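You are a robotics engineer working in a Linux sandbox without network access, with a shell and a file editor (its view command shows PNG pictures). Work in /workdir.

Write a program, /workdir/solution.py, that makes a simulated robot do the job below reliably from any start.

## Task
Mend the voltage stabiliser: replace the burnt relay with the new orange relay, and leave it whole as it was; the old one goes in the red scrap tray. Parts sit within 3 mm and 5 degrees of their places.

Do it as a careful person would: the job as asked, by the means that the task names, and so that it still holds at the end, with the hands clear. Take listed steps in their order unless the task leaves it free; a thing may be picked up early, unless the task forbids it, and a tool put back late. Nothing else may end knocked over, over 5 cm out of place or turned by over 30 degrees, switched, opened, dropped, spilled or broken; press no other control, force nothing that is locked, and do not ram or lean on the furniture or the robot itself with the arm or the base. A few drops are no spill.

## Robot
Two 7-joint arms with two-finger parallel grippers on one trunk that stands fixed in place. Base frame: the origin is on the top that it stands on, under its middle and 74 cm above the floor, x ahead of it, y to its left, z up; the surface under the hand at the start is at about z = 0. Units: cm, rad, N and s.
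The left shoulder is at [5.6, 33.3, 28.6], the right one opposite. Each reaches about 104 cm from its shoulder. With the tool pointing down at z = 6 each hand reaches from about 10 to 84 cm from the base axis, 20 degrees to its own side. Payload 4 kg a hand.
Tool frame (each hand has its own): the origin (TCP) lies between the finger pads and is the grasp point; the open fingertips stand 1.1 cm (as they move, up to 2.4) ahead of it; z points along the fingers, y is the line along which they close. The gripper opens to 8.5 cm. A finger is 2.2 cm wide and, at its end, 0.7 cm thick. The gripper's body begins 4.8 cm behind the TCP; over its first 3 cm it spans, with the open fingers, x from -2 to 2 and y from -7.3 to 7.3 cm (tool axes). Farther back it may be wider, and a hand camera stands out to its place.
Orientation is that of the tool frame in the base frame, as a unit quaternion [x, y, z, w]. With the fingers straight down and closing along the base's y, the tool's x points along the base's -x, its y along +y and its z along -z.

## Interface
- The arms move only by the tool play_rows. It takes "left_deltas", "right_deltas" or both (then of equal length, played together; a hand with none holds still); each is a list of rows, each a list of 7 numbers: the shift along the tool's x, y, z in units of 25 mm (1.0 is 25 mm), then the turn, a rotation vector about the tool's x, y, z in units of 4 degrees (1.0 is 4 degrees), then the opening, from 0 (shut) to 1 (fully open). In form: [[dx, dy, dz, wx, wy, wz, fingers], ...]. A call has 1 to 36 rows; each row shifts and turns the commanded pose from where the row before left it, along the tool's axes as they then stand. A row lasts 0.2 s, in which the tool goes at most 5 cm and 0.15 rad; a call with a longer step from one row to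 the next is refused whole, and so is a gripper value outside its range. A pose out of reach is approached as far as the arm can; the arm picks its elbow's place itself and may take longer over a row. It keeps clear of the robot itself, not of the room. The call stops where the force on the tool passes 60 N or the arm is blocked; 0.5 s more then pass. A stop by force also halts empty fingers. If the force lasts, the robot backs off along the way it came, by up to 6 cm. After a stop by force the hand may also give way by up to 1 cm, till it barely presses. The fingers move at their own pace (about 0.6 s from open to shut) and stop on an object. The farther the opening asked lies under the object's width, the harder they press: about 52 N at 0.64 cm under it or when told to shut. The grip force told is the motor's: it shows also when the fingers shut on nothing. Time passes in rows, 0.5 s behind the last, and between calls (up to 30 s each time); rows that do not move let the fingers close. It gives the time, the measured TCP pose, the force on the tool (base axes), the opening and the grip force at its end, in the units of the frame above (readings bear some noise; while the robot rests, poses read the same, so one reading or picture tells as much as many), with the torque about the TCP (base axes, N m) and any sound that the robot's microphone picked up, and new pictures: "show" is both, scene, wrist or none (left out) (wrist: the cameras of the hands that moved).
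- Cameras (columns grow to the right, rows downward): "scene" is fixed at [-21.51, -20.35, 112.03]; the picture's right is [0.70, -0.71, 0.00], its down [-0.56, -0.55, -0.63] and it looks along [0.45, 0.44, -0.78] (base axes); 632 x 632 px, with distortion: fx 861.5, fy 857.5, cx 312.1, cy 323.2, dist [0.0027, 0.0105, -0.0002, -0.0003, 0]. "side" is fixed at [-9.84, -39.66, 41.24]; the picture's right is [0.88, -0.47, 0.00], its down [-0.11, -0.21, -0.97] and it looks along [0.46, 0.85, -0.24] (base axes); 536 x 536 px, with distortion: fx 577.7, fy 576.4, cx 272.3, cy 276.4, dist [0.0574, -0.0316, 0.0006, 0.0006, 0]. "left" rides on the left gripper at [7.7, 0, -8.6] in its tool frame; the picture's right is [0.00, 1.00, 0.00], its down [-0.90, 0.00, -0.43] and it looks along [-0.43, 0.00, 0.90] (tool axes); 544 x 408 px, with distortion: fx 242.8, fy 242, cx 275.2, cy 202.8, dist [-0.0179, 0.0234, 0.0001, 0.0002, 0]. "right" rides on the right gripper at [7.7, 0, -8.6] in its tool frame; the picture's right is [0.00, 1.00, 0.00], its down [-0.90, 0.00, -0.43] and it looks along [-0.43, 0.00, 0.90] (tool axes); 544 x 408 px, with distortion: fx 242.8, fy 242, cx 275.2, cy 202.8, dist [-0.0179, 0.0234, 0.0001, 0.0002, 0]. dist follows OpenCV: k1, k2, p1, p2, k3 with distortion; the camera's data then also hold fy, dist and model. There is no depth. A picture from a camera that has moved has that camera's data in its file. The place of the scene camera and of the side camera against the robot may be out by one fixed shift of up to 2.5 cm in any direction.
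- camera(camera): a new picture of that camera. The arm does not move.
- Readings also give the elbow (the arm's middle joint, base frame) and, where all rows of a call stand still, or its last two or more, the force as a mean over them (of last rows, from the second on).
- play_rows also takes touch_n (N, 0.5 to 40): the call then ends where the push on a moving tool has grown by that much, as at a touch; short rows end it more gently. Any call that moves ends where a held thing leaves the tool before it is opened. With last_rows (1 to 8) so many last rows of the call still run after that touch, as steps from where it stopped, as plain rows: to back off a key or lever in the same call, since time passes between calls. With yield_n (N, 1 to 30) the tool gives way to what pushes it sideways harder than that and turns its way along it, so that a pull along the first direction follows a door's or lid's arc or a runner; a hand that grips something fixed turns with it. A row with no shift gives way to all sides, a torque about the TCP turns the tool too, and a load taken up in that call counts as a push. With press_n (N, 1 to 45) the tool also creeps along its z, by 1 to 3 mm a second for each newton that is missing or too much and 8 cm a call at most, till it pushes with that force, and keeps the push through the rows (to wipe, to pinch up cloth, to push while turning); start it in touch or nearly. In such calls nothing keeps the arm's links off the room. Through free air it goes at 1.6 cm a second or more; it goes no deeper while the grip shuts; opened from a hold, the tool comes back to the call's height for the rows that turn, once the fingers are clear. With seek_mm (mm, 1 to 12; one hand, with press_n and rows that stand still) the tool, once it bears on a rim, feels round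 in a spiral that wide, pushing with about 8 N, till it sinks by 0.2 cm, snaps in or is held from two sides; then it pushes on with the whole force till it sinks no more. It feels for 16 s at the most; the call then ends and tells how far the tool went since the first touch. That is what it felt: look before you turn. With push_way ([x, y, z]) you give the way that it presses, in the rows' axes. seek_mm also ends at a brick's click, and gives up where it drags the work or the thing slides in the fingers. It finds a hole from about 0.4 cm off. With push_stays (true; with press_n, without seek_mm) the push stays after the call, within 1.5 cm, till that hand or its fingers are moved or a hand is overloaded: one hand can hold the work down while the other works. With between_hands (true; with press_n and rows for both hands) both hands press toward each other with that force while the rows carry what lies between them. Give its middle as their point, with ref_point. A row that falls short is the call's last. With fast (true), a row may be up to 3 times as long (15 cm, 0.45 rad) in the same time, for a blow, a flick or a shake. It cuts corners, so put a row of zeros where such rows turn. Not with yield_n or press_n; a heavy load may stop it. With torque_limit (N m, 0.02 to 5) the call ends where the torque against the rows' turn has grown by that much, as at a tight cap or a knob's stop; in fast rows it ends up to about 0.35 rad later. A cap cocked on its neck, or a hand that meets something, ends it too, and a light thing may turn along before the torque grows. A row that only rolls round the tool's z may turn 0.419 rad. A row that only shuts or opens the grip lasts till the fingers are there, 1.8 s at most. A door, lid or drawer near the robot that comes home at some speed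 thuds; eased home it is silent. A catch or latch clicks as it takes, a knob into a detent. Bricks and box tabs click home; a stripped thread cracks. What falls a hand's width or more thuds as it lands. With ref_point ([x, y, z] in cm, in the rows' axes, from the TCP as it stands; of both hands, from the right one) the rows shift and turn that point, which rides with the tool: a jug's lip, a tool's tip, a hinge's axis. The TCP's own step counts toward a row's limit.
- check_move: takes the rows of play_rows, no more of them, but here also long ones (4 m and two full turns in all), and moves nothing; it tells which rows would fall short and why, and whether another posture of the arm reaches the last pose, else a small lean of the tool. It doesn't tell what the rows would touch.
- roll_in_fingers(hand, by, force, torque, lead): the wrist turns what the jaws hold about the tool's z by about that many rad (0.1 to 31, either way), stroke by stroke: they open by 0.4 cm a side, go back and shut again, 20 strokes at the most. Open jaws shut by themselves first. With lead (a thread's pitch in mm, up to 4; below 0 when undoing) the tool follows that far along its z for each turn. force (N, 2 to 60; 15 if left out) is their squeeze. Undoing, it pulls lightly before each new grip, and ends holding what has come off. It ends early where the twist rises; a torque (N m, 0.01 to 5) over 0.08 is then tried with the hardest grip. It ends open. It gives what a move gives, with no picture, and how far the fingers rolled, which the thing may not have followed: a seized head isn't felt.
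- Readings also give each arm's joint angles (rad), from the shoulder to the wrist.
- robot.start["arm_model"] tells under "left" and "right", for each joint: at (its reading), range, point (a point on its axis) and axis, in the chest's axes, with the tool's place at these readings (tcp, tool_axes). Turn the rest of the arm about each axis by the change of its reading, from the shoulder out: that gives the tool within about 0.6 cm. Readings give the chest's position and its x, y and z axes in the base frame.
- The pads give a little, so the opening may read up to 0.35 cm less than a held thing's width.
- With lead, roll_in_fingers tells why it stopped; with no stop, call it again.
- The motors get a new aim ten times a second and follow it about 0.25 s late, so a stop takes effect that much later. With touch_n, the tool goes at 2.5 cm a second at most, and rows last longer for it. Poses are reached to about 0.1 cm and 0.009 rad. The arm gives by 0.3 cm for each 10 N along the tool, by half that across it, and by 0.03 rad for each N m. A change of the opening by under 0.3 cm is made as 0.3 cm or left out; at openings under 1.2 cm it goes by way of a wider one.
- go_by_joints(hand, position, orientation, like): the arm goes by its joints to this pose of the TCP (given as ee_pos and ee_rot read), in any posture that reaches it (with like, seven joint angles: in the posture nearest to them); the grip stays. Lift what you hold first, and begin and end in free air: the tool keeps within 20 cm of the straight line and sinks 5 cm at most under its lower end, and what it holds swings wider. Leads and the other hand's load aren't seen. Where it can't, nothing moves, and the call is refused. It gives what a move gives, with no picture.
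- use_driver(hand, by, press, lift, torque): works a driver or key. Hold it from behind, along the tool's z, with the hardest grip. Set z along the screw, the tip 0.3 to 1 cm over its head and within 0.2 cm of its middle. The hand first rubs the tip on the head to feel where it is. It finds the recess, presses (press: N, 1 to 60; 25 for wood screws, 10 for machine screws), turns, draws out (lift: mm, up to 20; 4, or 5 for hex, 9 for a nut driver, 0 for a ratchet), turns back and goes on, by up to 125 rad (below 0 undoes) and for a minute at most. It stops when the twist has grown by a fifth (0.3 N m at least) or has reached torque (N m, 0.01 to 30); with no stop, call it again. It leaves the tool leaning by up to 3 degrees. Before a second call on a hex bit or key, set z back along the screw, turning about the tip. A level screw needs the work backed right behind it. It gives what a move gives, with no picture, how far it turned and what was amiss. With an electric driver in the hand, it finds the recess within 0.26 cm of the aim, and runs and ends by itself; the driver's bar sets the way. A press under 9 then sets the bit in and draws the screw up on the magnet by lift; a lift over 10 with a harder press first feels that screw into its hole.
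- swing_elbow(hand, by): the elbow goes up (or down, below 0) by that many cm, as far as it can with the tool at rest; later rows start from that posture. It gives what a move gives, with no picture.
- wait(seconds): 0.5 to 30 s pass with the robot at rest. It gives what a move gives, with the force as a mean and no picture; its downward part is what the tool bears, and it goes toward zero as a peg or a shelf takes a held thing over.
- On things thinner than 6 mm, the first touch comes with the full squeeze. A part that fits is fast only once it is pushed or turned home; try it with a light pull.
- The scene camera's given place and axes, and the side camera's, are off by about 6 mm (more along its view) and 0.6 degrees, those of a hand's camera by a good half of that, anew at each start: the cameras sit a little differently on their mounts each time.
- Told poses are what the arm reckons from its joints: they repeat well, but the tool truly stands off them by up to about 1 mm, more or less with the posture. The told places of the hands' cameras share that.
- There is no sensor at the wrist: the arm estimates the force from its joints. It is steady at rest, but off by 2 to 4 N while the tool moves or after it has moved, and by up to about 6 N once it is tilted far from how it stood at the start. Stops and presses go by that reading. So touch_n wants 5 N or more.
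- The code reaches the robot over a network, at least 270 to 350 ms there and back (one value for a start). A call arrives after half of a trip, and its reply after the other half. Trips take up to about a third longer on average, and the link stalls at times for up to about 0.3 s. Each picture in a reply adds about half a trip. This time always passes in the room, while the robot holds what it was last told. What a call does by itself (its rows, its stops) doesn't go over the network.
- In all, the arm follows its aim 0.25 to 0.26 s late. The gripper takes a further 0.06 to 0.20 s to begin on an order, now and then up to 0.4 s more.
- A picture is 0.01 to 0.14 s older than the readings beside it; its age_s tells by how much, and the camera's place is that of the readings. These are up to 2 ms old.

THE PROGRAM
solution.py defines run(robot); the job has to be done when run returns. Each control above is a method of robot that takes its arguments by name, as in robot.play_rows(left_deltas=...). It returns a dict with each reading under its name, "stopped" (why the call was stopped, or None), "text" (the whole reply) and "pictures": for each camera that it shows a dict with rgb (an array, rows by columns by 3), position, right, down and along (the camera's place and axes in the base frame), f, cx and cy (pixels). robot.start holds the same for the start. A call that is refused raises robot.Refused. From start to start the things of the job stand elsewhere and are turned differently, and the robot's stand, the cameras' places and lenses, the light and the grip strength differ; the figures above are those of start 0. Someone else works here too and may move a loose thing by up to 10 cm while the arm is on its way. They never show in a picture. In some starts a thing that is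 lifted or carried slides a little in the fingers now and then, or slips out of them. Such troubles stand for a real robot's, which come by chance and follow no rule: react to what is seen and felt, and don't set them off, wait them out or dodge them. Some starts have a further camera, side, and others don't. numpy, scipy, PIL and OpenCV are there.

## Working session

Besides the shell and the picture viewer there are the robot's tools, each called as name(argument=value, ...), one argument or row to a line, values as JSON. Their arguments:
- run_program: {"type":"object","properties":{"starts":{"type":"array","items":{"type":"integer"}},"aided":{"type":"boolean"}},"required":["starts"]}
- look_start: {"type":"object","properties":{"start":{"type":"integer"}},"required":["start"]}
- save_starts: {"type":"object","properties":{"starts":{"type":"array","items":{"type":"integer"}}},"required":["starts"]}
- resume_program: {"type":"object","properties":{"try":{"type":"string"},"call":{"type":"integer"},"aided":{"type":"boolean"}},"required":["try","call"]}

Start 0 reads:
time: 0.0
left_ee_pos: [31.58, 44.21, 42.41]
left_ee_rot: [-0.003, 1.0, -0.002, 0.0]
left_ft_force: [0.0, 0.0, 0.0]
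left_moment: [0.0, 0.0, 0.0]
left_opening: 8.53
left_finger_force: 0.0
left_joint angles: [-0.904, -0.075, -0.429, 1.548, -0.035, 1.665, -2.674]
left_elbow: [3.38, 30.69, 70.51]
right_ee_pos: [37.2, 5.54, 30.0]
right_ee_rot: [0.0, 1.0, 0.0, 0.0]
right_ft_force: [0.0, 0.0, 0.0]
right_moment: [0.0, 0.0, 0.0]
right_opening: 8.53
right_finger_force: 0.1
right_joint angles: [0.894, 0.457, 0.009, 1.285, -0.003, 1.4, 2.258]
right_elbow: [18.1, -18.81, 66.3]
chest position: [-0.01, -0.0, 28.6]
chest axes: [[1.0, 0.0, 0.0], [0.0, 1.0, 0.0], [0.0, 0.0, 1.0]]
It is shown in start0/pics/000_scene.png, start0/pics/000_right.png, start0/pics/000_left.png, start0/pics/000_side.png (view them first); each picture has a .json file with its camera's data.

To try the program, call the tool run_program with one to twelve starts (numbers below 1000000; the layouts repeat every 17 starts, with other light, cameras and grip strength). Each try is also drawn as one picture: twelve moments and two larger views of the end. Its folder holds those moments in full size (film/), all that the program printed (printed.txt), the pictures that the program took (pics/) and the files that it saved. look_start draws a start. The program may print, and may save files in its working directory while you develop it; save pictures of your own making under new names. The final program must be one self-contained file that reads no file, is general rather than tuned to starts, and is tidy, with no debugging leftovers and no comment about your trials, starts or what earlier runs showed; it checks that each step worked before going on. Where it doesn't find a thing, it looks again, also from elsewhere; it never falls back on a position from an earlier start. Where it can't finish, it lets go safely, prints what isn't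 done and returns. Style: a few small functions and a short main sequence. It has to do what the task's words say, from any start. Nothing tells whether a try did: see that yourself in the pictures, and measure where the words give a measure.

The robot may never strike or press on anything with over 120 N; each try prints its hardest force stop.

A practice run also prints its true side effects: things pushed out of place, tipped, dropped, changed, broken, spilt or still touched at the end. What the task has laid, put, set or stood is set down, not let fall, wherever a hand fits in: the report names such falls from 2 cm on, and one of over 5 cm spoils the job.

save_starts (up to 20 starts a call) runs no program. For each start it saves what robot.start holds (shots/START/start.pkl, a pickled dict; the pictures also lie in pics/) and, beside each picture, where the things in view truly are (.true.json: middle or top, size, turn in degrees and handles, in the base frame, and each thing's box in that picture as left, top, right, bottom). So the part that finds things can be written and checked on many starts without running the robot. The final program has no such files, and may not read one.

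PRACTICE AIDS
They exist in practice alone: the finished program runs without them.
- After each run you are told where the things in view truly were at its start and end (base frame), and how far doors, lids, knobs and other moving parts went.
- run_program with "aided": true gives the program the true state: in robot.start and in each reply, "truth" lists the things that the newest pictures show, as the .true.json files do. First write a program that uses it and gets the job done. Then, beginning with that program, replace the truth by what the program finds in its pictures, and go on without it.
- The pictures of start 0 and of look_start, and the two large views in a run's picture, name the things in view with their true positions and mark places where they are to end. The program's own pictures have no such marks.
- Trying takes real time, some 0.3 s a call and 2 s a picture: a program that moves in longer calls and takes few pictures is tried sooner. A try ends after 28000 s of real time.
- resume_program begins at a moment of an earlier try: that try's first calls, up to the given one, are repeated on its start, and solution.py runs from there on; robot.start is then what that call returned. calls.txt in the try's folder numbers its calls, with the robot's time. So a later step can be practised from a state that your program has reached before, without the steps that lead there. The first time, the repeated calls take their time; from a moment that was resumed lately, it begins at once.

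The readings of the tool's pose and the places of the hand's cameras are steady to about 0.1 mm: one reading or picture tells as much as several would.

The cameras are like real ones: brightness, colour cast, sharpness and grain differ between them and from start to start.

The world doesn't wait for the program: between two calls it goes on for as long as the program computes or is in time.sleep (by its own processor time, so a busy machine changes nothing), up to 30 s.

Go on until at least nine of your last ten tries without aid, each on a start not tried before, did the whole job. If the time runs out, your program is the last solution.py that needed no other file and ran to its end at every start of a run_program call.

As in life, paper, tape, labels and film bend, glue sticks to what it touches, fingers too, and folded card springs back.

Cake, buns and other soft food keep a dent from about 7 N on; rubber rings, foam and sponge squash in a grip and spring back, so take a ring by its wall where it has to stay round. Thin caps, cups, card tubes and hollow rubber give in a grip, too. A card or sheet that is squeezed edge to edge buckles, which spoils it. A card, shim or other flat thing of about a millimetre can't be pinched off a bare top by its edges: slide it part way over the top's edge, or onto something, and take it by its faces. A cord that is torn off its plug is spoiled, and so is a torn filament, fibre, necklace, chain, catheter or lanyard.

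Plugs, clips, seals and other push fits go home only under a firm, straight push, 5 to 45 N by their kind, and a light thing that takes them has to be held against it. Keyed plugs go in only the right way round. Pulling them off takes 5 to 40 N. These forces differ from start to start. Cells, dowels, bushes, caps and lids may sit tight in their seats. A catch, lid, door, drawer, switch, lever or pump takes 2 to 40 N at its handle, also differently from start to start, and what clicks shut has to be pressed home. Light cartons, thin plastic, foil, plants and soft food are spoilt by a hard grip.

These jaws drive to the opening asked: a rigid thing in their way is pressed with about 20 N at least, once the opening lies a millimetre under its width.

```bash
cd /workdir && ls -laR . | head -50 && for f in start0/pics/*.json; do echo $f; cat $f; echo; done
```

```text
.:
total 16
drwxr-xr-x  4 agent agent 4096 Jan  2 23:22 .
drwxr-xr-x 22 root  root  4096 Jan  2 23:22 ..
drwxr-xr-x  2 agent agent 4096 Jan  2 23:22 pics
drwxr-xr-x  3 agent agent 4096 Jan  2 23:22 start0

./pics:
total 8
drwxr-xr-x 2 agent agent 4096 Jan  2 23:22 .
drwxr-xr-x 4 agent agent 4096 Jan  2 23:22 ..

./start0:
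total 12
drwxr-xr-x 3 agent agent 4096 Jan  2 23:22 .
drwxr-xr-x 4 agent agent 4096 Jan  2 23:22 ..
drwxr-xr-x 2 agent agent 4096 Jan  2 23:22 pics

./start0/pics:
total 1636
drwxr-xr-x 2 agent agent   4096 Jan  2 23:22 .
drwxr-xr-x 3 agent agent   4096 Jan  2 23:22 ..
-rw-r--r-- 1 agent agent    268 Jan  1  1970 000_left.json
-rw-r--r-- 1 agent agent 348395 Jan  1  1970 000_left.png
-rw-r--r-- 1 agent agent    266 Jan  1  1970 000_right.json
-rw-r--r-- 1 agent agent 347429 Jan  1  1970 000_right.png
-rw-r--r-- 1 agent agent    276 Jan  1  1970 000_scene.json
-rw-r--r-- 1 agent agent 548465 Jan  1  1970 000_scene.png
-rw-r--r-- 1 agent agent    271 Jan  1  1970 000_side.json
-rw-r--r-- 1 agent agent 400784 Jan  1  1970 000_side.png
start0/pics/000_left.json
{"position": [23.95, 44.2, 51.15], "right": [-0.0047, 1.0, -0.004], "down": [0.9026, 0.006, 0.4305], "along": [0.4304, -0.0015, -0.9026], "f": 242.8, "cx": 275.2, "cy": 202.8, "fy": 242.0, "dist": [-0.0179, 0.0234, 0.0001, 0.0002, 0], "model": "radial", "age_s": 0.09}
start0/pics/000_right.json
{"position": [29.41, 5.46, 38.55], "right": [-0.0, 1.0, 0.0007], "down": [0.9022, -0.0003, 0.4314], "along": [0.4314, 0.0005, -0.9022], "f": 242.8, "cx": 275.2, "cy": 202.8, "fy": 242.0, "dist": [-0.0179, 0.0234, 0.0001, 0.0002, 0], "model": "radial", "age_s": 0.11}
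start0/pics/000_scene.json
{"position": [-21.51, -20.35, 112.03], "right": [0.7019, -0.7123, 0.0], "down": [-0.5555, -0.5473, -0.626], "along": [0.4459, 0.4394, -0.7798], "f": 861.5, "cx": 312.1, "cy": 323.2, "fy": 857.5, "dist": [0.0027, 0.0105, -0.0002, -0.0003, 0], "model": "radial", "age_s": 0.098}
start0/pics/000_side.json
{"position": [-9.84, -39.66, 41.24], "right": [0.88, -0.4749, 0.0], "down": [-0.114, -0.2113, -0.9707], "along": [0.4611, 0.8543, -0.2401], "f": 577.7, "cx": 272.3, "cy": 276.4, "fy": 576.4, "dist": [0.0574, -0.0316, 0.0006, 0.0006, 0], "model": "radial", "age_s": 0.096}
```

View /workdir/start0/pics/000_scene.png

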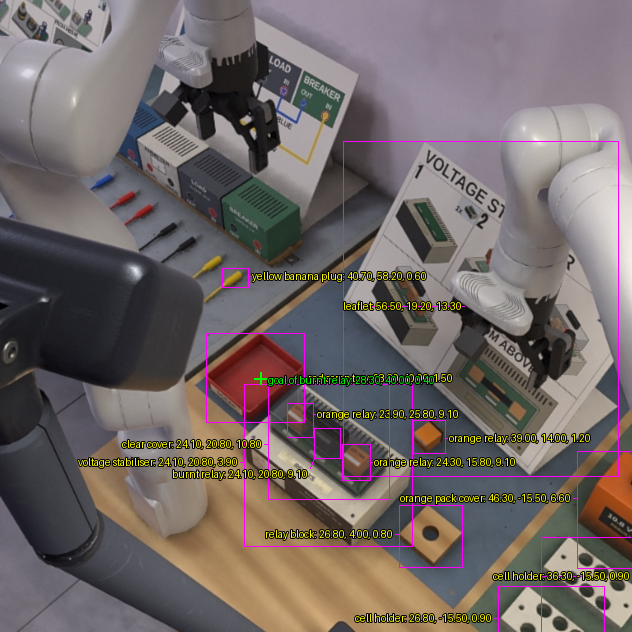

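View /workdir/start0/pics/000_right.png

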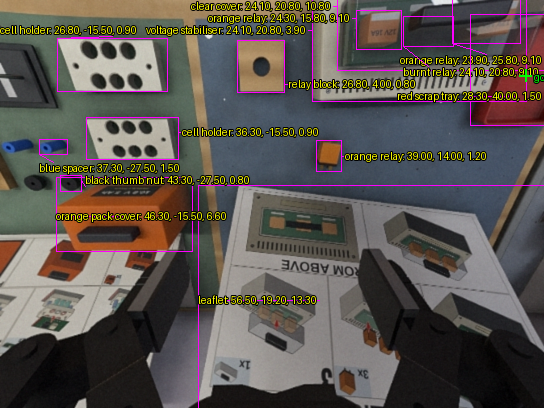

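View /workdir/start0/pics/000_left.png

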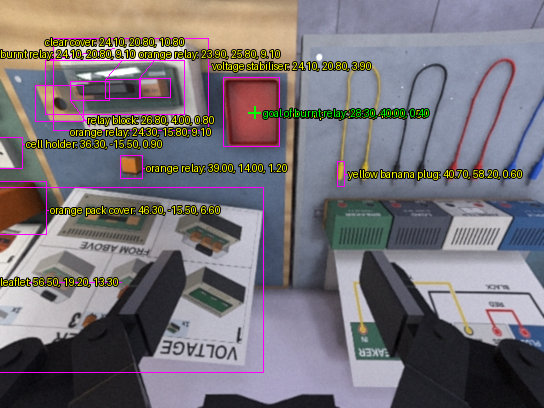

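View /workdir/start0/pics/000_side.png

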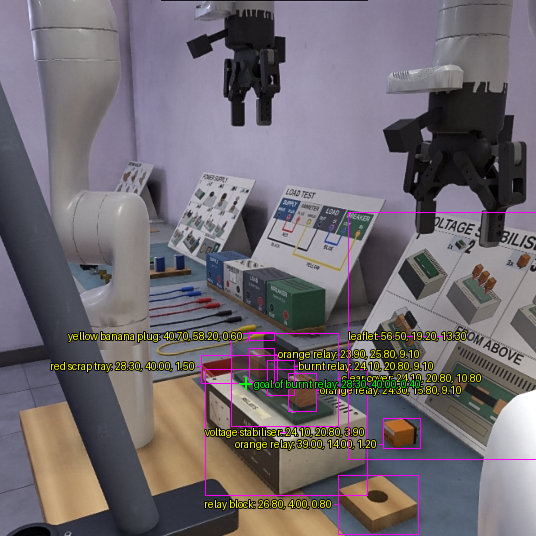

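save_starts(
  starts=[0,1,2,3,4,5,6,7,8,9,10,11,12,13,14,15,16],
)

```text
shots/0: start.pkl, pics/000_scene.true.json, pics/000_right.true.json, pics/000_left.true.json, pics/000_side.true.json
shots/1: start.pkl, pics/000_scene.true.json, pics/000_right.true.json, pics/000_left.true.json, pics/000_side.true.json
shots/2: start.pkl, pics/000_scene.true.json, pics/000_right.true.json, pics/000_left.true.json, pics/000_side.true.json
shots/3: start.pkl, pics/000_scene.true.json, pics/000_right.true.json, pics/000_left.true.json
shots/4: start.pkl, pics/000_scene.true.json, pics/000_right.true.json, pics/000_left.true.json, pics/000_side.true.json
shots/5: start.pkl, pics/000_scene.true.json, pics/000_right.true.json, pics/000_left.true.json, pics/000_side.true.json
shots/6: start.pkl, pics/000_scene.true.json, pics/000_right.true.json, pics/000_left.true.json, pics/000_side.true.json
shots/7: start.pkl, pics/000_scene.true.json, pics/000_right.true.json, pics/000_left.true.json, pics/000_side.true.json
shots/8: start.pkl, pics/000_scene.true.json, pics/000_right.true.json, pics/000_left.true.json, pics/000_side.true.json
shots/9: start.pkl, pics/000_scene.true.json, pics/000_right.true.json, pics/000_left.true.json, pics/000_side.true.json
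shots/10: start.pkl, pics/000_scene.true.json, pics/000_right.true.json, pics/000_left.true.json, pics/000_side.true.json
shots/11: start.pkl, pics/000_scene.true.json, pics/000_right.true.json, pics/000_left.true.json, pics/000_side.true.json
shots/12: start.pkl, pics/000_scene.true.json, pics/000_right.true.json, pics/000_left.true.json, pics/000_side.true.json
shots/13: start.pkl, pics/000_scene.true.json, pics/000_right.true.json, pics/000_left.true.json, pics/000_side.true.json
shots/14: start.pkl, pics/000_scene.true.json, pics/000_right.true.json, pics/000_left.true.json, pics/000_side.true.json
shots/15: start.pkl, pics/000_scene.true.json, pics/000_right.true.json, pics/000_left.true.json, pics/000_side.true.json
shots/16: start.pkl, pics/000_scene.true.json, pics/000_right.true.json, pics/000_left.true.json, pics/000_side.true.json
```

```bash
cd /workdir && ls shots/0/pics && cat shots/0/pics/000_scene.true.json; echo; python3 -c "
import pickle
d=pickle.load(open('shots/0/start.pkl','rb'))
for k,v in d.items():
    if k!='pictures': print(k,repr(v)[:2500])
print({k:{a:(b if a!='rgb' else b.shape) for a,b in v.items()} for k,v in d['pictures'].items()})
"; nproc; free -g; python3 -V; pip list 2>/dev/null
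```

```text
000_left.json
000_left.png
000_left.true.json
000_right.json
000_right.png
000_right.true.json
000_scene.json
000_scene.png
000_scene.true.json
000_side.json
000_side.png
000_side.true.json
{"time_s": 0.0, "things": [{"name": "voltage stabiliser", "centre": [24.1, 20.8, 3.9], "size": [20.0, 12.5, 7.8], "yaw": -88.0, "tilt": 0, "foot_top_z": [0.0, 7.8], "box": [244, 384, 412, 546]}, {"name": "orange relay", "centre": [23.9, 25.8, 9.1], "size": [2.8, 2.4, 4.3], "yaw": 92.0, "tilt": 0, "foot_top_z": [6.9, 11.2], "box": [287, 403, 313, 437]}, {"name": "orange relay", "centre": [24.3, 15.8, 9.1], "size": [2.8, 2.4, 4.3], "yaw": 92.0, "tilt": 0, "foot_top_z": [6.9, 11.2], "box": [342, 444, 370, 480]}, {"name": "orange relay", "centre": [39.0, 14.0, 1.2], "size": [2.8, 2.4, 4.3], "yaw": -97.0, "tilt": 90, "foot_top_z": [0.0, 2.4], "box": [413, 420, 445, 453]}, {"name": "clear cover", "centre": [24.1, 20.8, 10.8], "size": [16.2, 6.2, 7.5], "yaw": -88.0, "tilt": 0, "foot_top_z": [7.0, 14.5], "box": [268, 384, 389, 499]}, {"name": "burnt relay", "centre": [24.1, 20.8, 9.1], "size": [2.8, 2.4, 4.3], "yaw": 92.0, "tilt": 0, "foot_top_z": [6.9, 11.2], "box": [314, 428, 340, 458]}, {"name": "red scrap tray", "top": [28.3, 40.0, 0.4], "size": [9.0, 11.0], "yaw": 90.0}, {"name": "relay block", "centre": [26.8, 4.0, 0.8], "size": [6.0, 6.0, 1.6], "yaw": -90.0, "tilt": 0, "foot_top_z": [0.0, 1.6], "box": [399, 505, 462, 567]}, {"name": "leaflet", "centre": [56.5, 19.2, 13.3], "size": [42.0, 19.3, 26.5], "yaw": -98.0, "tilt": 0, "foot_top_z": [0.0, 26.5], "box": [343, 141, 618, 476]}, {"name": "orange pack cover", "centre": [46.3, -15.5, 6.6], "size": [13.0, 7.0, 13.1], "yaw": -90.0, "tilt": 0, "foot_top_z": [0.0, 13.1], "box": [577, 451, 638, 568]}, {"name": "cell holder", "centre":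 [36.3, -15.5, 0.9], "size": [11.6, 5.8, 1.8], "yaw": -90.0, "tilt": 0, "foot_top_z": [0.0, 1.8], "box": [541, 537, 638, 633]}, {"name": "cell holder", "centre": [26.8, -15.5, 0.9], "size": [11.6, 5.8, 1.8], "yaw": -90.0, "tilt": 0, "foot_top_z": [0.0, 1.8], "box": [498, 586, 604, 648]}, {"name": "red scrap tray", "centre": [28.3, 40.0, 1.5], "size": [10.0, 12.0, 3.0], "yaw": -90.0, "tilt": 0, "foot_top_z": [0.0, 3.0], "box": [206, 333, 304, 422]}, {"name": "blue spacer", "centre": [37.3, -27.5, 1.5], "size": [1.5, 1.5, 2.9], "yaw": 90.0, "tilt": 0, "foot_top_z": [0.0, 2.9]}, {"name": "black thumb nut", "centre": [43.3, -27.5, 0.8], "size": [2.5, 2.5, 1.6], "yaw": 90.0, "tilt": 0, "foot_top_z": [0.0, 1.6]}, {"name": "yellow banana plug", "centre": [40.7, 58.2, 0.6], "size": [1.2, 1.2, 5.6], "yaw": 90.0, "tilt": 90, "foot_top_z": [0.0, 1.2], "box": [222, 268, 248, 287]}]}
stopped None
text 'time: 0.0\nleft_ee_pos: [31.58, 44.21, 42.41]\nleft_ee_rot: [-0.003, 1.0, -0.002, 0.0]\nleft_ft_force: [0.0, 0.0, 0.0]\nleft_moment: [0.0, 0.0, 0.0]\nleft_opening: 8.53\nleft_finger_force: 0.0\nleft_joint angles: [-0.904, -0.075, -0.429, 1.548, -0.035, 1.665, -2.674]\nleft_elbow: [3.38, 30.69, 70.51]\nright_ee_pos: [37.2, 5.54, 30.0]\nright_ee_rot: [0.0, 1.0, 0.0, 0.0]\nright_ft_force: [0.0, 0.0, 0.0]\nright_moment: [0.0, 0.0, 0.0]\nright_opening: 8.53\nright_finger_force: 0.1\nright_joint angles: [0.894, 0.457, 0.009, 1.285, -0.003, 1.4, 2.258]\nright_elbow: [18.1, -18.81, 66.3]\nchest position: [-0.01, -0.0, 28.6]\nchest axes: [[1.0, 0.0, 0.0], [0.0, 1.0, 0.0], [0.0, 0.0, 1.0]]'
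time 0.0
left_ee_pos [31.58, 44.21, 42.41]
left_ee_rot [-0.003, 1.0, -0.002, 0.0]
left_ft_force [0.0, 0.0, 0.0]
left_moment [0.0, 0.0, 0.0]
left_opening 8.53
left_finger_force 0.0
left_joint angles [-0.904, -0.075, -0.429, 1.548, -0.035, 1.665, -2.674]
left_elbow [3.38, 30.69, 70.51]
right_ee_pos [37.2, 5.54, 30.0]
right_ee_rot [0.0, 1.0, 0.0, 0.0]
right_ft_force [0.0, 0.0, 0.0]
right_moment [0.0, 0.0, 0.0]
right_opening 8.53
right_finger_force 0.1
right_joint angles [0.894, 0.457, 0.009, 1.285, -0.003, 1.4, 2.258]
right_elbow [18.1, -18.81, 66.3]
chest position [-0.01, -0.0, 28.6]
chest axes [[1.0, 0.0, 0.0], [0.0, 1.0, 0.0], [0.0, 0.0, 1.0]]
arm_model {'left': {'at': [-0.90356, -0.0747, -0.42883, 1.54758, -0.03526, 1.66452, -2.67402], 'range': [[-3.05433, 3.05433], [-2.19911, 2.19911], [-3.05433, 3.05433], [0.03491, 2.53073], [-3.05433, 3.05433], [-2.04204, 2.04204], [-3.05433, 3.05433]], 'point': [[6.0, 33.0, -12.83], [5.58, 33.33, 0.0], [4.11, 32.49, 20.98], [3.43, 30.69, 41.94], [22.2, 39.58, 43.82], [31.59, 44.37, 44.78], [31.59, 44.28, 28.04]], 'axis': [[0.0, 0.0, -1.0], [-0.7855, 0.6188, 0.0], [-0.0462, -0.0586, 0.9972], [-0.4579, 0.8885, 0.031], [0.8865, 0.4537, 0.0909], [-0.4552, 0.8904, -0.0041], [-0.0005, -0.0049, -1.0]], 'slides': [False, False, False, False, False, False, False], 'tcp': [31.59, 44.21, 13.83], 'tool_axes': [[-1.0, -0.0051, 0.0006], [-0.0051, 1.0, -0.0049], [-0.0005, -0.0049, -1.0]]}, 'right': {'at': [0.89343, 0.45815, 0.0096, 1.28386, -0.00401, 1.39975, 2.25776], 'range': [[-3.05433, 3.05433], [-2.19911, 2.19911], [-3.05433, 3.05433], [0.03491, 2.53073], [-3.05433, 3.05433], [-2.04204, 2.04204], [-3.05433, 3.05433]], 'point': [[6.0, -33.0, -12.83], [6.42, -33.34, 0.0], [12.75, -26.49, 18.87], [18.08, -18.83, 37.74], [30.61, -2.54, 34.18], [37.21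, 5.54, 32.38], [37.2, 5.55, 15.63]], 'axis': [[0.0, 0.0, 1.0], [-0.7792, 0.6267, 0.0], [-0.2772, -0.3446, -0.8969], [-0.7739, 0.6334, -0.0042], [-0.6247, -0.7621, 0.1704], [-0.7734, 0.6339, -0.0002], [-0.0001, 0.0002, 1.0]], 'slides': [False, False, False, False, False, False, False], 'tcp': [37.2, 5.54, 1.43], 'tool_axes': [[-1.0, -0.0004, 0.0], [-0.0004, 1.0, -0.0002], [0.0001, -0.0002, -1.0]]}}
{'scene': {'position': array([-21.51, -20.35, 112.03]), 'right': array([ 0.7019, -0.7123,  0.    ]), 'down': array([-0.5555, -0.5473, -0.626 ]), 'along': array([ 0.4459,  0.4394, -0.7798]), 'f': 861.5, 'cx': 312.1, 'cy': 323.2, 'fy': 857.5, 'dist': array([ 0.0027,  0.0105, -0.0002, -0.0003,  0.    ]), 'model': 'radial', 'age_s': 0.098, 'rgb': (632, 632, 3)}, 'right': {'position': array([29.41,  5.46, 38.55]), 'right': array([-0.e+00,  1.e+00,  7.e-04]), 'down': array([ 9.022e-01, -3.000e-04,  4.314e-01]), 'along': array([ 4.314e-01,  5.000e-04, -9.022e-01]), 'f': 242.8, 'cx': 275.2, 'cy': 202.8, 'fy': 242.0, 'dist': array([-0.0179,  0.0234,  0.0001,  0.0002,  0.    ]), 'model': 'radial', 'age_s': 0.11, 'rgb': (408, 544, 3)}, 'left': {'position': array([23.95, 44.2 , 51.15]), 'right': array([-0.0047,  1.    , -0.004 ]), 'down': array([0.9026, 0.006 , 0.4305]), 'along': array([ 0.4304, -0.0015, -0.9026]), 'f': 242.8, 'cx': 275.2, 'cy': 202.8, 'fy': 242.0, 'dist': array([-0.0179,  0.0234,  0.0001,  0.0002,  0.    ]), 'model': 'radial', 'age_s': 0.09, 'rgb': (408, 544, 3)}, 'side': {'position': array([ -9.84, -39.66,  41.24]), 'right': array([ 0.88  , -0.4749,  0.    ]), 'down': array([-0.114 , -0.2113, -0.9707]), 'along': array([ 0.4611,  0.8543, -0.2401]), 'f': 577.7, 'cx': 272.3, 'cy': 276.4, 'fy': 576.4, 'dist': array([ 0.0574, -0.0316,  0.0006,  0.0006,  0.    ]), 'model': 'radial',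 'age_s': 0.096, 'rgb': (536, 536, 3)}}
2
               total        used        free      shared  buff/cache   available
Mem:               3           0           3           0           0           3
Swap:              0           0           0
Python 3.13.15
```

```bash
cd /workdir && python3 -c "
import pickle,json,glob
import numpy as np, scipy, cv2, PIL
print(np.__version__,scipy.__version__,cv2.__version__,PIL.__version__)
for s in range(17):
    d=pickle.load(open(f'shots/{s}/start.pkl','rb'))
    t=json.load(open(f'shots/{s}/pics/000_scene.true.json'))
    print('==',s,d['left_ee_pos'],d['left_ee_rot'],d['right_ee_pos'],d['right_ee_rot'],d['chest position'],d['pictures']['scene']['position'],d['pictures']['right']['f'],d['pictures']['left']['f'],d['pictures']['right']['rgb'].shape,d['pictures']['scene']['rgb'].shape)
    for x in t['things']:
        if any(k in x['name'] for k in ['relay','stabil','clear','scrap','leaflet']):
            if 'centre' in x: print('   ',x['name'],x['centre'],x['size'],x['yaw'],x['tilt'],x['foot_top_z'])
    print('    other:',[(x['name'],x.get('centre')) for x in t['things'] if not any(k in x['name'] for k in ['relay','stabil','clear','scrap','leaflet'])])
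"
```

```text
2.3.5 1.16.1 4.12.0 12.3.0
== 0 [31.58, 44.21, 42.41] [-0.003, 1.0, -0.002, 0.0] [37.2, 5.54, 30.0] [0.0, 1.0, 0.0, 0.0] [-0.01, -0.0, 28.6] [-21.51 -20.35 112.03] 242.8 242.8 (408, 544, 3) (632, 632, 3)
    voltage stabiliser [24.1, 20.8, 3.9] [20.0, 12.5, 7.8] -88.0 0 [0.0, 7.8]
    orange relay [23.9, 25.8, 9.1] [2.8, 2.4, 4.3] 92.0 0 [6.9, 11.2]
    orange relay [24.3, 15.8, 9.1] [2.8, 2.4, 4.3] 92.0 0 [6.9, 11.2]
    orange relay [39.0, 14.0, 1.2] [2.8, 2.4, 4.3] -97.0 90 [0.0, 2.4]
    clear cover [24.1, 20.8, 10.8] [16.2, 6.2, 7.5] -88.0 0 [7.0, 14.5]
    burnt relay [24.1, 20.8, 9.1] [2.8, 2.4, 4.3] 92.0 0 [6.9, 11.2]
    relay block [26.8, 4.0, 0.8] [6.0, 6.0, 1.6] -90.0 0 [0.0, 1.6]
    leaflet [56.5, 19.2, 13.3] [42.0, 19.3, 26.5] -98.0 0 [0.0, 26.5]
    red scrap tray [28.3, 40.0, 1.5] [10.0, 12.0, 3.0] -90.0 0 [0.0, 3.0]
    other: [('orange pack cover', [46.3, -15.5, 6.6]), ('cell holder', [36.3, -15.5, 0.9]), ('cell holder', [26.8, -15.5, 0.9]), ('blue spacer', [37.3, -27.5, 1.5]), ('black thumb nut', [43.3, -27.5, 0.8]), ('yellow banana plug', [40.7, 58.2, 0.6])]
== 1 [37.45, 39.42, 41.71] [0.0, 1.0, 0.0, 0.0] [37.27, 5.45, 30.08] [0.0, 1.0, 0.001, 0.001] [-0.01, 0.01, 28.57] [-10.58  73.31  73.47] 242.8 242.8 (408, 544, 3) (632, 632, 3)
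    voltage stabiliser [36.0, 22.4, 3.9] [20.0, 12.5, 7.8] -84.0 0 [0.0, 7.8]
    orange relay [35.5, 27.3, 9.1] [2.8, 2.4, 4.3] 96.0 0 [6.9, 11.2]
    orange relay [36.6, 17.4, 9.1] [2.8, 2.4, 4.3] 96.0 0 [6.9, 11.2]
    orange relay [22.7, 26.2, 1.2] [2.8, 2.4, 4.3] 53.0 90 [0.0, 2.4]
    clear cover [36.0, 22.4, 10.8] [16.2, 6.2, 7.5] -84.0 0 [7.0, 14.5]
    burnt relay [36.0, 22.4, 9.1] [2.8, 2.4, 4.3] 96.0 0 [6.9, 11.2]
    leaflet [55.2, 16.5, 13.3] [42.0, 19.3, 26.5] -88.0 0 [0.0, 26.5]
    relay block [26.8, 4.0, 0.8] [6.0, 6.0, 1.6] -90.0 0 [0.0, 1.6]
    red scrap tray [28.3, 40.0, 1.5] [10.0, 12.0, 3.0] -90.0 0 [0.0, 3.0]
    other: [('orange pack cover', [46.3, -15.5, 6.6]), ('cell holder', [36.3, -15.5, 0.9]), ('cell holder', [26.8, -15.5, 0.9]), ('blue spacer', [37.3, -27.5, 1.5]), ('black thumb nut', [43.3, -27.5, 0.8])]
== 2 [38.68, 56.69, 34.79] [0.0, 1.0, 0.0, 0.0] [37.43, 3.52, 35.07] [0.0, 1.0, 0.0, 0.0] [0.01, -0.02, 28.57] [-21.49 -13.39  69.93] 242.8 242.8 (408, 544, 3) (632, 632, 3)
    voltage stabiliser [21.8, 20.2, 3.9] [20.0, 12.5, 7.8] -96.0 0 [0.0, 7.8]
    orange relay [22.4, 25.2, 9.1] [2.8, 2.4, 4.3] 84.0 0 [6.9, 11.2]
    orange relay [21.2, 15.3, 9.1] [2.8, 2.4, 4.3] 84.0 0 [6.9, 11.2]
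    orange relay [39.3, 32.8, 1.2] [2.8, 2.4, 4.3] -31.0 90 [0.0, 2.4]
    clear cover [21.8, 20.2, 10.8] [16.2, 6.2, 7.5] -96.0 0 [7.0, 14.5]
    burnt relay [21.8, 20.2, 9.1] [2.8, 2.4, 4.3] 84.0 0 [6.9, 11.2]
    relay block [26.8, 4.0, 0.8] [6.0, 6.0, 1.6] -90.0 0 [0.0, 1.6]
    leaflet [58.4, 20.1, 13.3] [42.0, 19.3, 26.5] -98.0 0 [0.0, 26.5]
    other: [('yellow banana plug', [40.7, 58.2, 0.6]), ('yellow banana plug', [40.7, 63.4, 0.6]), ('orange pack cover', [46.3, -15.5, 6.6]), ('yellow banana lead', [28.5, 60.8, 0.3]), ('black banana plug', [40.7, 70.2, 0.6]), ('black banana plug', [40.7, 75.4, 0.6]), ('cell holder', [36.3, -15.5, 0.9])]
== 3 [39.95, 53.43, 40.41] [0.001, 1.0, 0.002, 0.002] [36.94, 6.94, 41.72] [0.0, 1.0, 0.0, -0.001] [-0.01, -0.01, 28.57] [-9.57  1.91 77.12] 242.8 242.8 (408, 544, 3) (632, 632, 3)
    voltage stabiliser [19.4, 18.7, 3.9] [20.0, 12.5, 7.8] -93.0 0 [0.0, 7.8]
    orange relay [19.7, 23.7, 9.1] [2.8, 2.4, 4.3] 87.0 0 [6.9, 11.2]
    orange relay [19.2, 13.8, 9.1] [2.8, 2.4, 4.3] 87.0 0 [6.9, 11.2]
    orange relay [26.3, -5.4, 1.2] [2.8, 2.4, 4.3] 51.0 90 [0.0, 2.4]
    clear cover [19.4, 18.7, 10.8] [16.2, 6.2, 7.5] -93.0 0 [7.0, 14.5]
    burnt relay [19.4, 18.7, 9.1] [2.8, 2.4, 4.3] 87.0 0 [6.9, 11.2]
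    leaflet [51.3, 19.9, 13.3] [42.0, 19.3, 26.5] -77.0 0 [0.0, 26.5]
    relay block [21.8, 4.0, 0.8] [6.0, 6.0, 1.6] -90.0 0 [0.0, 1.6]
    red scrap tray [23.3, 40.0, 1.5] [10.0, 12.0, 3.0] -90.0 0 [0.0, 3.0]
    other: [('yellow banana plug', [35.7, 58.2, 0.6]), ('yellow banana plug', [35.7, 63.4, 0.6]), ('orange pack cover', [41.3, -15.5, 6.6]), ('black banana plug', [35.7, 70.2, 0.6]), ('yellow banana lead', [23.5, 60.8, 0.3])]
== 4 [40.24, 44.6, 41.85] [0.001, 1.0, 0.0, 0.0] [45.82, 3.46, 37.42] [0.0, 1.0, 0.0, 0.0] [-0.0, -0.01, 28.58] [-16.68 -30.32  65.49] 242.8 242.8 (408, 544, 3) (632, 632, 3)
    voltage stabiliser [19.0, 20.6, 3.9] [20.0, 12.5, 7.8] -94.0 0 [0.0, 7.8]
    orange relay [19.3, 25.6, 9.1] [2.8, 2.4, 4.3] 86.0 0 [6.9, 11.2]
    orange relay [18.6, 15.7, 9.1] [2.8, 2.4, 4.3] 86.0 0 [6.9, 11.2]
    orange relay [30.9, 13.6, 1.2] [2.8, 2.4, 4.3] -143.0 90 [0.0, 2.4]
    clear cover [19.0, 20.6, 10.8] [16.2, 6.2, 7.5] -94.0 0 [7.0, 14.5]
    burnt relay [19.0, 20.6, 9.1] [2.8, 2.4, 4.3] 86.0 0 [6.9, 11.2]
    leaflet [59.4, 23.1, 13.3] [42.0, 19.3, 26.5] -80.0 0 [0.0, 26.5]
    relay block [26.8, 4.0, 0.8] [6.0, 6.0, 1.6] -90.0 0 [0.0, 1.6]
    red scrap tray [35.5, 25.5, 1.5] [10.0, 12.0, 3.0] -121.0 0 [0.0, 3.0]
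    other: [('orange pack cover', [46.3, -15.5, 6.6]), ('cell holder', [36.3, -15.5, 0.9]), ('yellow banana plug', [40.7, 58.2, 0.6])]
== 5 [42.41, 46.19, 32.2] [0.0, 1.0, 0.0, 0.0] [37.06, 6.65, 41.61] [0.0, 1.0, 0.001, 0.001] [-0.0, 0.0, 28.6] [-12.57 -23.48  69.91] 242.8 242.8 (408, 544, 3) (632, 632, 3)
    voltage stabiliser [20.6, 31.1, 3.9] [20.0, 12.5, 7.8] -86.0 0 [0.0, 7.8]
    orange relay [20.2, 36.1, 9.1] [2.8, 2.4, 4.3] 94.0 0 [6.9, 11.2]
    orange relay [20.9, 26.1, 9.1] [2.8, 2.4, 4.3] 94.0 0 [6.9, 11.2]
    orange relay [16.2, 6.8, 1.2] [2.8, 2.4, 4.3] -61.0 90 [0.0, 2.4]
    clear cover [20.6, 31.1, 10.8] [16.2, 6.2, 7.5] -86.0 0 [7.0, 14.5]
    burnt relay [20.6, 31.1, 9.1] [2.8, 2.4, 4.3] 94.0 0 [6.9, 11.2]
    leaflet [54.5, 27.9, 13.3] [42.0, 19.3, 26.5] -102.0 0 [0.0, 26.5]
    red scrap tray [28.3, 50.0, 1.5] [10.0, 12.0, 3.0] -90.0 0 [0.0, 3.0]
    relay block [26.8, 14.0, 0.8] [6.0, 6.0, 1.6] -90.0 0 [0.0, 1.6]
    other: [('orange pack cover', [46.3, -5.5, 6.6]), ('yellow banana plug', [40.7, 68.2, 0.6]), ('yellow banana plug', [40.7, 73.4, 0.6]), ('cell holder', [36.3, -5.5, 0.9]), ('yellow banana lead', [28.5, 70.8, 0.3]), ('cell holder', [26.8, -5.5, 0.9])]
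== 6 [43.71, 51.21, 32.29] [0.0, 1.0, 0.0, 0.0] [37.44, 3.75, 30.01] [0.0, 1.0, 0.0, 0.0] [0.01, -0.0, 28.59] [-20.56  -9.84  81.67] 242.8 242.8 (408, 544, 3) (632, 632, 3)
    voltage stabiliser [20.0, 14.3, 3.9] [20.0, 12.5, 7.8] -92.0 0 [0.0, 7.8]
    orange relay [20.1, 19.3, 9.1] [2.8, 2.4, 4.3] 88.0 0 [6.9, 11.2]
    orange relay [19.8, 9.4, 9.1] [2.8, 2.4, 4.3] 88.0 0 [6.9, 11.2]
    orange relay [33.2, 1.0, 1.2] [2.8, 2.4, 4.3] -55.0 90 [0.0, 2.4]
    clear cover [20.0, 14.3, 10.8] [16.2, 6.2, 7.5] -92.0 0 [7.0, 14.5]
    burnt relay [20.0, 14.3, 9.1] [2.8, 2.4, 4.3] 88.0 0 [6.9, 11.2]
    leaflet [49.4, 11.2, 13.3] [42.0, 19.3, 26.5] -96.0 0 [0.0, 26.5]
    relay block [21.8, -1.0, 0.8] [6.0, 6.0, 1.6] -90.0 0 [0.0, 1.6]
    other: [('yellow banana plug', [35.7, 53.2, 0.6]), ('yellow banana plug', [35.7, 58.4, 0.6]), ('orange pack cover', [41.3, -20.5, 6.6]), ('black banana plug', [35.7, 65.2, 0.6]), ('wiring chart', [60.0, 73.8, 13.3]), ('black banana plug', [35.7, 70.4, 0.6]), ('yellow banana lead', [23.5, 55.8, 0.3])]
== 7 [40.51, 46.6, 33.11] [0.0, 1.0, 0.0, 0.001] [36.92, 7.03, 35.73] [-0.001, 1.0, 0.0, 0.0] [0.0, 0.02, 28.58] [-22.9  -29.13  68.07] 242.8 242.8 (408, 544, 3) (632, 632, 3)
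    voltage stabiliser [14.6, 15.6, 3.9] [20.0, 12.5, 7.8] -79.0 0 [0.0, 7.8]
    orange relay [13.7, 20.5, 9.1] [2.8, 2.4, 4.3] 101.0 0 [6.9, 11.2]
    orange relay [15.6, 10.7, 9.1] [2.8, 2.4, 4.3] 101.0 0 [6.9, 11.2]
    orange relay [35.4, 28.1, 1.2] [2.8, 2.4, 4.3] -99.0 90 [0.0, 2.4]
    clear cover [14.6, 15.6, 10.8] [16.2, 6.2, 7.5] -79.0 0 [7.0, 14.5]
    burnt relay [14.6, 15.6, 9.1] [2.8, 2.4, 4.3] 101.0 0 [6.9, 11.2]
    leaflet [51.6, 19.0, 13.3] [42.0, 19.3, 26.5] -86.0 0 [0.0, 26.5]
    red scrap tray [23.3, 35.0, 1.5] [10.0, 12.0, 3.0] -90.0 0 [0.0, 3.0]
    relay block [21.8, -1.0, 0.8] [6.0, 6.0, 1.6] -90.0 0 [0.0, 1.6]
    other: [('yellow banana plug', [35.7, 53.2, 0.6]), ('yellow banana plug', [35.7, 58.4, 0.6]), ('black banana plug', [35.7, 65.2, 0.6]), ('yellow banana lead', [23.4, 55.8, 0.3]), ('orange pack cover', [41.3, -20.5, 6.6]), ('black banana plug', [35.7, 70.4, 0.6])]
== 8 [39.13, 49.03, 34.76] [-0.001, 1.0, 0.001, 0.0] [37.58, 1.97, 32.01] [0.001, 1.0, 0.0, 0.0] [0.02, -0.01, 28.58] [-51.06 140.21 102.15] 242.8 242.8 (408, 544, 3) (632, 632, 3)
    voltage stabiliser [22.1, 35.3, 3.9] [20.0, 12.5, 7.8] -96.0 0 [0.0, 7.8]
    orange relay [22.6, 40.3, 9.1] [2.8, 2.4, 4.3] 84.0 0 [6.9, 11.2]
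    orange relay [21.6, 30.3, 9.1] [2.8, 2.4, 4.3] 84.0 0 [6.9, 11.2]
    orange relay [29.9, 21.2, 1.2] [2.8, 2.4, 4.3] -10.0 90 [0.0, 2.4]
    clear cover [22.1, 35.3, 10.8] [16.2, 6.2, 7.5] -96.0 0 [7.0, 14.5]
    burnt relay [22.1, 35.3, 9.1] [2.8, 2.4, 4.3] 84.0 0 [6.9, 11.2]
    leaflet [50.5, 36.0, 13.3] [42.0, 19.3, 26.5] -81.0 0 [0.0, 26.5]
    leaflet [58.2, -17.5, 13.3] [42.0, 19.3, 26.5] -90.0 0 [0.0, 26.5]
    other: [('orange pack cover', [41.3, -0.5, 6.6]), ('cell holder', [31.3, -0.5, 0.9]), ('black thumb nut', [38.3, -12.5, 0.8]), ('blue spacer', [32.3, -12.5, 1.5]), ('cell holder', [21.8, -0.5, 0.9]), ('blue spacer', [32.3, -17.5, 1.5]), ('black thumb nut', [38.3, -18.0, 0.8])]
== 9 [43.29, 45.39, 34.64] [0.0, 1.0, 0.0, 0.0] [37.58, 2.79, 34.31] [0.0, 1.0, 0.0, 0.0] [-0.0, 0.01, 28.58] [  6.36 -30.65  67.19] 242.8 242.8 (408, 544, 3) (632, 632, 3)
    voltage stabiliser [27.6, 36.4, 3.9] [20.0, 12.5, 7.8] -57.0 0 [0.0, 7.8]
    orange relay [24.8, 40.5, 9.1] [2.8, 2.4, 4.3] 123.0 0 [6.9, 11.2]
    orange relay [30.3, 32.2, 9.1] [2.8, 2.4, 4.3] 123.0 0 [6.9, 11.2]
    orange relay [29.2, 19.2, 1.2] [2.8, 2.4, 4.3] -16.0 90 [0.0, 2.4]
    clear cover [27.6, 36.4, 10.8] [16.2, 6.2, 7.5] -57.0 0 [7.0, 14.5]
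    burnt relay [27.6, 36.4, 9.1] [2.8, 2.4, 4.3] 123.0 0 [6.9, 11.2]
    leaflet [53.2, 36.0, 13.3] [42.0, 19.3, 26.5] -87.0 0 [0.0, 26.5]
    leaflet [58.2, -17.5, 13.3] [42.0, 19.3, 26.5] -90.0 0 [0.0, 26.5]
    other: [('orange pack cover', [41.3, -0.5, 6.6]), ('cell holder', [31.3, -0.5, 0.9]), ('black thumb nut', [38.3, -12.5, 0.8]), ('blue spacer', [32.3, -12.5, 1.5]), ('cell holder', [21.8, -0.5, 0.9]), ('blue spacer', [32.3, -17.5, 1.5]), ('black thumb nut', [38.3, -18.0, 0.8])]
== 10 [42.89, 45.73, 35.43] [-0.001, 1.0, 0.0, 0.0] [37.31, 4.85, 37.33] [0.0, 1.0, 0.0, 0.0] [0.01, -0.0, 28.58] [-15.77  72.69  57.36] 242.8 242.8 (408, 544, 3) (632, 632, 3)
    voltage stabiliser [34.9, 22.7, 3.9] [20.0, 12.5, 7.8] -94.0 0 [0.0, 7.8]
    orange relay [35.3, 27.6, 9.1] [2.8, 2.4, 4.3] 86.0 0 [6.9, 11.2]
    orange relay [34.6, 17.7, 9.1] [2.8, 2.4, 4.3] 86.0 0 [6.9, 11.2]
    orange relay [34.2, -0.4, 1.2] [2.8, 2.4, 4.3] -86.0 90 [0.0, 2.4]
    clear cover [34.9, 22.7, 10.8] [16.2, 6.2, 7.5] -94.0 0 [7.0, 14.5]
    burnt relay [34.9, 22.7, 9.1] [2.8, 2.4, 4.3] 86.0 0 [6.9, 11.2]
    leaflet [57.7, 24.4, 13.3] [42.0, 19.3, 26.5] -86.0 0 [0.0, 26.5]
    red scrap tray [28.3, 40.0, 1.5] [10.0, 12.0, 3.0] -90.0 0 [0.0, 3.0]
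    relay block [26.8, 4.0, 0.8] [6.0, 6.0, 1.6] -90.0 0 [0.0, 1.6]
    other: [('yellow banana plug', [40.7, 58.2, 0.6]), ('orange pack cover', [46.3, -15.5, 6.6]), ('yellow banana plug', [40.7, 63.4, 0.6]), ('yellow banana lead', [28.4, 60.8, 0.3]), ('cell holder', [36.3, -15.5, 0.9]), ('black banana plug', [40.7, 70.2, 0.6])]
== 11 [38.62, 46.36, 38.38] [0.0, 1.0, 0.0, 0.001] [37.64, 0.27, 33.65] [0.0, 1.0, 0.0, 0.0] [0.01, 0.01, 28.59] [-19.73 139.21 113.24] 242.8 242.8 (408, 544, 3) (632, 632, 3)
    voltage stabiliser [20.0, 27.8, 3.9] [20.0, 12.5, 7.8] -98.0 0 [0.0, 7.8]
    orange relay [20.7, 32.7, 9.1] [2.8, 2.4, 4.3] 82.0 0 [6.9, 11.2]
    orange relay [19.2, 22.8, 9.1] [2.8, 2.4, 4.3] 82.0 0 [6.9, 11.2]
    orange relay [32.4, 17.5, 1.2] [2.8, 2.4, 4.3] -2.0 90 [0.0, 2.4]
    clear cover [20.0, 27.8, 10.8] [16.2, 6.2, 7.5] -98.0 0 [7.0, 14.5]
    burnt relay [20.0, 27.8, 9.1] [2.8, 2.4, 4.3] 82.0 0 [6.9, 11.2]
    relay block [21.8, 9.0, 0.8] [6.0, 6.0, 1.6] -90.0 0 [0.0, 1.6]
    leaflet [49.3, 26.4, 13.3] [42.0, 19.3, 26.5] -97.0 0 [0.0, 26.5]
    red scrap tray [23.3, 45.0, 1.5] [10.0, 12.0, 3.0] -90.0 0 [0.0, 3.0]
    other: [('orange pack cover', [41.3, -10.5, 6.6]), ('cell holder', [31.3, -10.5, 0.9]), ('cell holder', [21.8, -10.5, 0.9]), ('black thumb nut', [38.3, -22.5, 0.8]), ('blue spacer', [32.3, -22.5, 1.5]), ('yellow banana plug', [35.7, 63.2, 0.6])]
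== 12 [39.15, 49.16, 36.42] [0.0, 1.0, 0.0, 0.001] [37.09, 6.27, 30.02] [0.0, 1.0, 0.0, 0.0] [-0.0, -0.01, 28.59] [-36.08 -38.2  143.75] 242.8 242.8 (408, 544, 3) (632, 632, 3)
    voltage stabiliser [32.6, 36.0, 3.9] [20.0, 12.5, 7.8] -65.0 0 [0.0, 7.8]
    orange relay [30.4, 40.6, 9.1] [2.8, 2.4, 4.3] 115.0 0 [6.9, 11.2]
    orange relay [34.7, 31.5, 9.1] [2.8, 2.4, 4.3] 115.0 0 [6.9, 11.2]
    orange relay [18.7, 26.1, 1.2] [2.8, 2.4, 4.3] 119.0 90 [0.0, 2.4]
    clear cover [32.6, 36.0, 10.8] [16.2, 6.2, 7.5] -65.0 0 [7.0, 14.5]
    burnt relay [32.6, 36.0, 9.1] [2.8, 2.4, 4.3] 115.0 0 [6.9, 11.2]
    relay block [26.8, 19.0, 0.8] [6.0, 6.0, 1.6] -90.0 0 [0.0, 1.6]
    leaflet [55.0, 30.2, 13.3] [42.0, 19.3, 26.5] -93.0 0 [0.0, 26.5]
    red scrap tray [28.3, 55.0, 1.5] [10.0, 12.0, 3.0] -90.0 0 [0.0, 3.0]
    other: [('orange pack cover', [46.3, -0.5, 6.6]), ('cell holder', [36.3, -0.5, 0.9]), ('cell holder', [26.8, -0.5, 0.9]), ('blue spacer', [37.3, -12.5, 1.5]), ('black thumb nut', [43.3, -12.5, 0.8]), ('blue spacer', [37.3, -17.5, 1.5])]
== 13 [37.32, 50.42, 38.39] [0.0, 1.0, 0.0, 0.0] [37.27, 5.11, 36.15] [-0.001, 1.0, 0.0, 0.0] [-0.01, -0.0, 28.58] [-73.86 115.64 122.72] 242.8 242.8 (408, 544, 3) (632, 632, 3)
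    voltage stabiliser [28.6, 27.0, 3.9] [20.0, 12.5, 7.8] -72.0 0 [0.0, 7.8]
    orange relay [27.0, 31.8, 9.1] [2.8, 2.4, 4.3] 108.0 0 [6.9, 11.2]
    orange relay [30.1, 22.3, 9.1] [2.8, 2.4, 4.3] 108.0 0 [6.9, 11.2]
    orange relay [0.9, 21.4, 1.2] [2.8, 2.4, 4.3] 159.0 90 [0.0, 2.4]
    clear cover [28.6, 27.0, 10.8] [16.2, 6.2, 7.5] -72.0 0 [7.0, 14.5]
    burnt relay [28.6, 27.0, 9.1] [2.8, 2.4, 4.3] 108.0 0 [6.9, 11.2]
    leaflet [53.2, 25.1, 13.3] [42.0, 19.3, 26.5] -93.0 0 [0.0, 26.5]
    relay block [21.8, 9.0, 0.8] [6.0, 6.0, 1.6] -90.0 0 [0.0, 1.6]
    red scrap tray [23.3, 45.0, 1.5] [10.0, 12.0, 3.0] -90.0 0 [0.0, 3.0]
    other: [('orange pack cover', [41.3, -10.5, 6.6]), ('cell holder', [31.3, -10.5, 0.9]), ('yellow banana plug', [35.7, 63.2, 0.6]), ('cell holder', [21.8, -10.5, 0.9]), ('yellow banana plug', [35.7, 68.4, 0.6]), ('yellow banana lead', [23.4, 65.8, 0.3])]
== 14 [42.12, 54.04, 38.29] [0.0, 1.0, 0.0, 0.0] [37.45, 3.24, 30.09] [0.003, 1.0, 0.001, -0.001] [-0.0, 0.02, 28.57] [-19.6  -42.41  46.08] 242.8 242.8 (408, 544, 3) (632, 632, 3)
    voltage stabiliser [18.6, 20.0, 3.9] [20.0, 12.5, 7.8] -92.0 0 [0.0, 7.8]
    orange relay [18.8, 25.0, 9.1] [2.8, 2.4, 4.3] 88.0 0 [6.9, 11.2]
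    orange relay [18.5, 15.0, 9.1] [2.8, 2.4, 4.3] 88.0 0 [6.9, 11.2]
    orange relay [12.5, -1.9, 1.2] [2.8, 2.4, 4.3] -81.0 90 [0.0, 2.4]
    clear cover [18.6, 20.0, 10.8] [16.2, 6.2, 7.5] -92.0 0 [7.0, 14.5]
    burnt relay [18.6, 20.0, 9.1] [2.8, 2.4, 4.3] 88.0 0 [6.9, 11.2]
    relay block [26.8, 4.0, 0.8] [6.0, 6.0, 1.6] -90.0 0 [0.0, 1.6]
    leaflet [59.3, 23.3, 13.3] [42.0, 19.3, 26.5] -100.0 0 [0.0, 26.5]
    red scrap tray [37.9, 31.0, 1.5] [10.0, 12.0, 3.0] -176.0 0 [0.0, 3.0]
    other: [('orange pack cover', [46.3, -15.5, 6.6]), ('cell holder', [36.3, -15.5, 0.9]), ('cell holder', [26.8, -15.5, 0.9]), ('yellow banana plug', [40.7, 58.2, 0.6]), ('yellow banana plug', [40.7, 63.4, 0.6]), ('yellow banana lead', [28.5, 60.8, 0.3])]
== 15 [43.62, 64.4, 32.76] [-0.001, 1.0, 0.0, 0.0] [37.23, 5.39, 33.03] [0.0, 1.0, 0.0, 0.0] [-0.01, -0.0, 28.58] [-23.84 -34.67  65.45] 242.8 242.8 (408, 544, 3) (632, 632, 3)
    voltage stabiliser [22.5, 19.8, 3.9] [20.0, 12.5, 7.8] -83.0 0 [0.0, 7.8]
    orange relay [21.9, 24.7, 9.1] [2.8, 2.4, 4.3] 97.0 0 [6.9, 11.2]
    orange relay [23.1, 14.8, 9.1] [2.8, 2.4, 4.3] 97.0 0 [6.9, 11.2]
    orange relay [10.8, 12.1, 1.2] [2.8, 2.4, 4.3] -31.0 90 [0.0, 2.4]
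    clear cover [22.5, 19.8, 10.8] [16.2, 6.2, 7.5] -83.0 0 [7.0, 14.5]
    burnt relay [22.5, 19.8, 9.1] [2.8, 2.4, 4.3] 97.0 0 [6.9, 11.2]
    leaflet [54.5, 14.0, 13.3] [42.0, 19.3, 26.5] -93.0 0 [0.0, 26.5]
    relay block [26.8, 4.0, 0.8] [6.0, 6.0, 1.6] -90.0 0 [0.0, 1.6]
    other: [('yellow banana plug', [40.7, 63.4, 0.6]), ('black banana plug', [40.7, 70.2, 0.6]), ('yellow banana plug', [40.7, 58.2, 0.6]), ('black banana plug', [40.7, 75.4, 0.6]), ('orange pack cover', [46.3, -15.5, 6.6]), ('wiring chart', [64.9, 78.8, 13.3]), ('yellow banana lead', [28.4, 60.8, 0.3])]
== 16 [46.48, 51.52, 34.23] [-0.002, 1.0, -0.002, 0.0] [45.3, 7.83, 32.3] [0.0, 1.0, 0.0, 0.0] [-0.0, -0.0, 28.58] [-19.6  -19.72  59.35] 242.8 242.8 (408, 544, 3) (632, 632, 3)
    voltage stabiliser [28.6, 28.2, 3.9] [20.0, 12.5, 7.8] -85.0 0 [0.0, 7.8]
    orange relay [28.1, 33.2, 9.1] [2.8, 2.4, 4.3] 95.0 0 [6.9, 11.2]
    orange relay [29.0, 23.2, 9.1] [2.8, 2.4, 4.3] 95.0 0 [6.9, 11.2]
    orange relay [40.3, 19.5, 1.2] [2.8, 2.4, 4.3] -108.0 90 [0.0, 2.4]
    clear cover [28.6, 28.2, 10.8] [16.2, 6.2, 7.5] -85.0 0 [7.0, 14.5]
    burnt relay [28.6, 28.2, 9.1] [2.8, 2.4, 4.3] 95.0 0 [6.9, 11.2]
    leaflet [54.9, 24.1, 13.3] [42.0, 19.3, 26.5] -89.0 0 [0.0, 26.5]
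    relay block [26.8, 9.0, 0.8] [6.0, 6.0, 1.6] -90.0 0 [0.0, 1.6]
    red scrap tray [28.3, 45.0, 1.5] [10.0, 12.0, 3.0] -90.0 0 [0.0, 3.0]
    other: [('orange pack cover', [46.3, -10.5, 6.6]), ('yellow banana plug', [40.7, 63.2, 0.6]), ('cell holder', [36.3, -10.5, 0.9]), ('yellow banana plug', [40.7, 68.4, 0.6]), ('cell holder', [26.8, -10.5, 0.9]), ('yellow banana lead', [28.5, 65.8, 0.3])]
```

```bash
cd /workdir && mkdir -p tmp && python3 -c "
from PIL import Image
for c in ['scene','right','left','side']:
    im=Image.open(f'shots/0/pics/000_{c}.png'); im.resize((im.width*2,im.height*2),Image.LANCZOS).save(f'tmp/s0_{c}.png')
"
```

```text
(no output)
```

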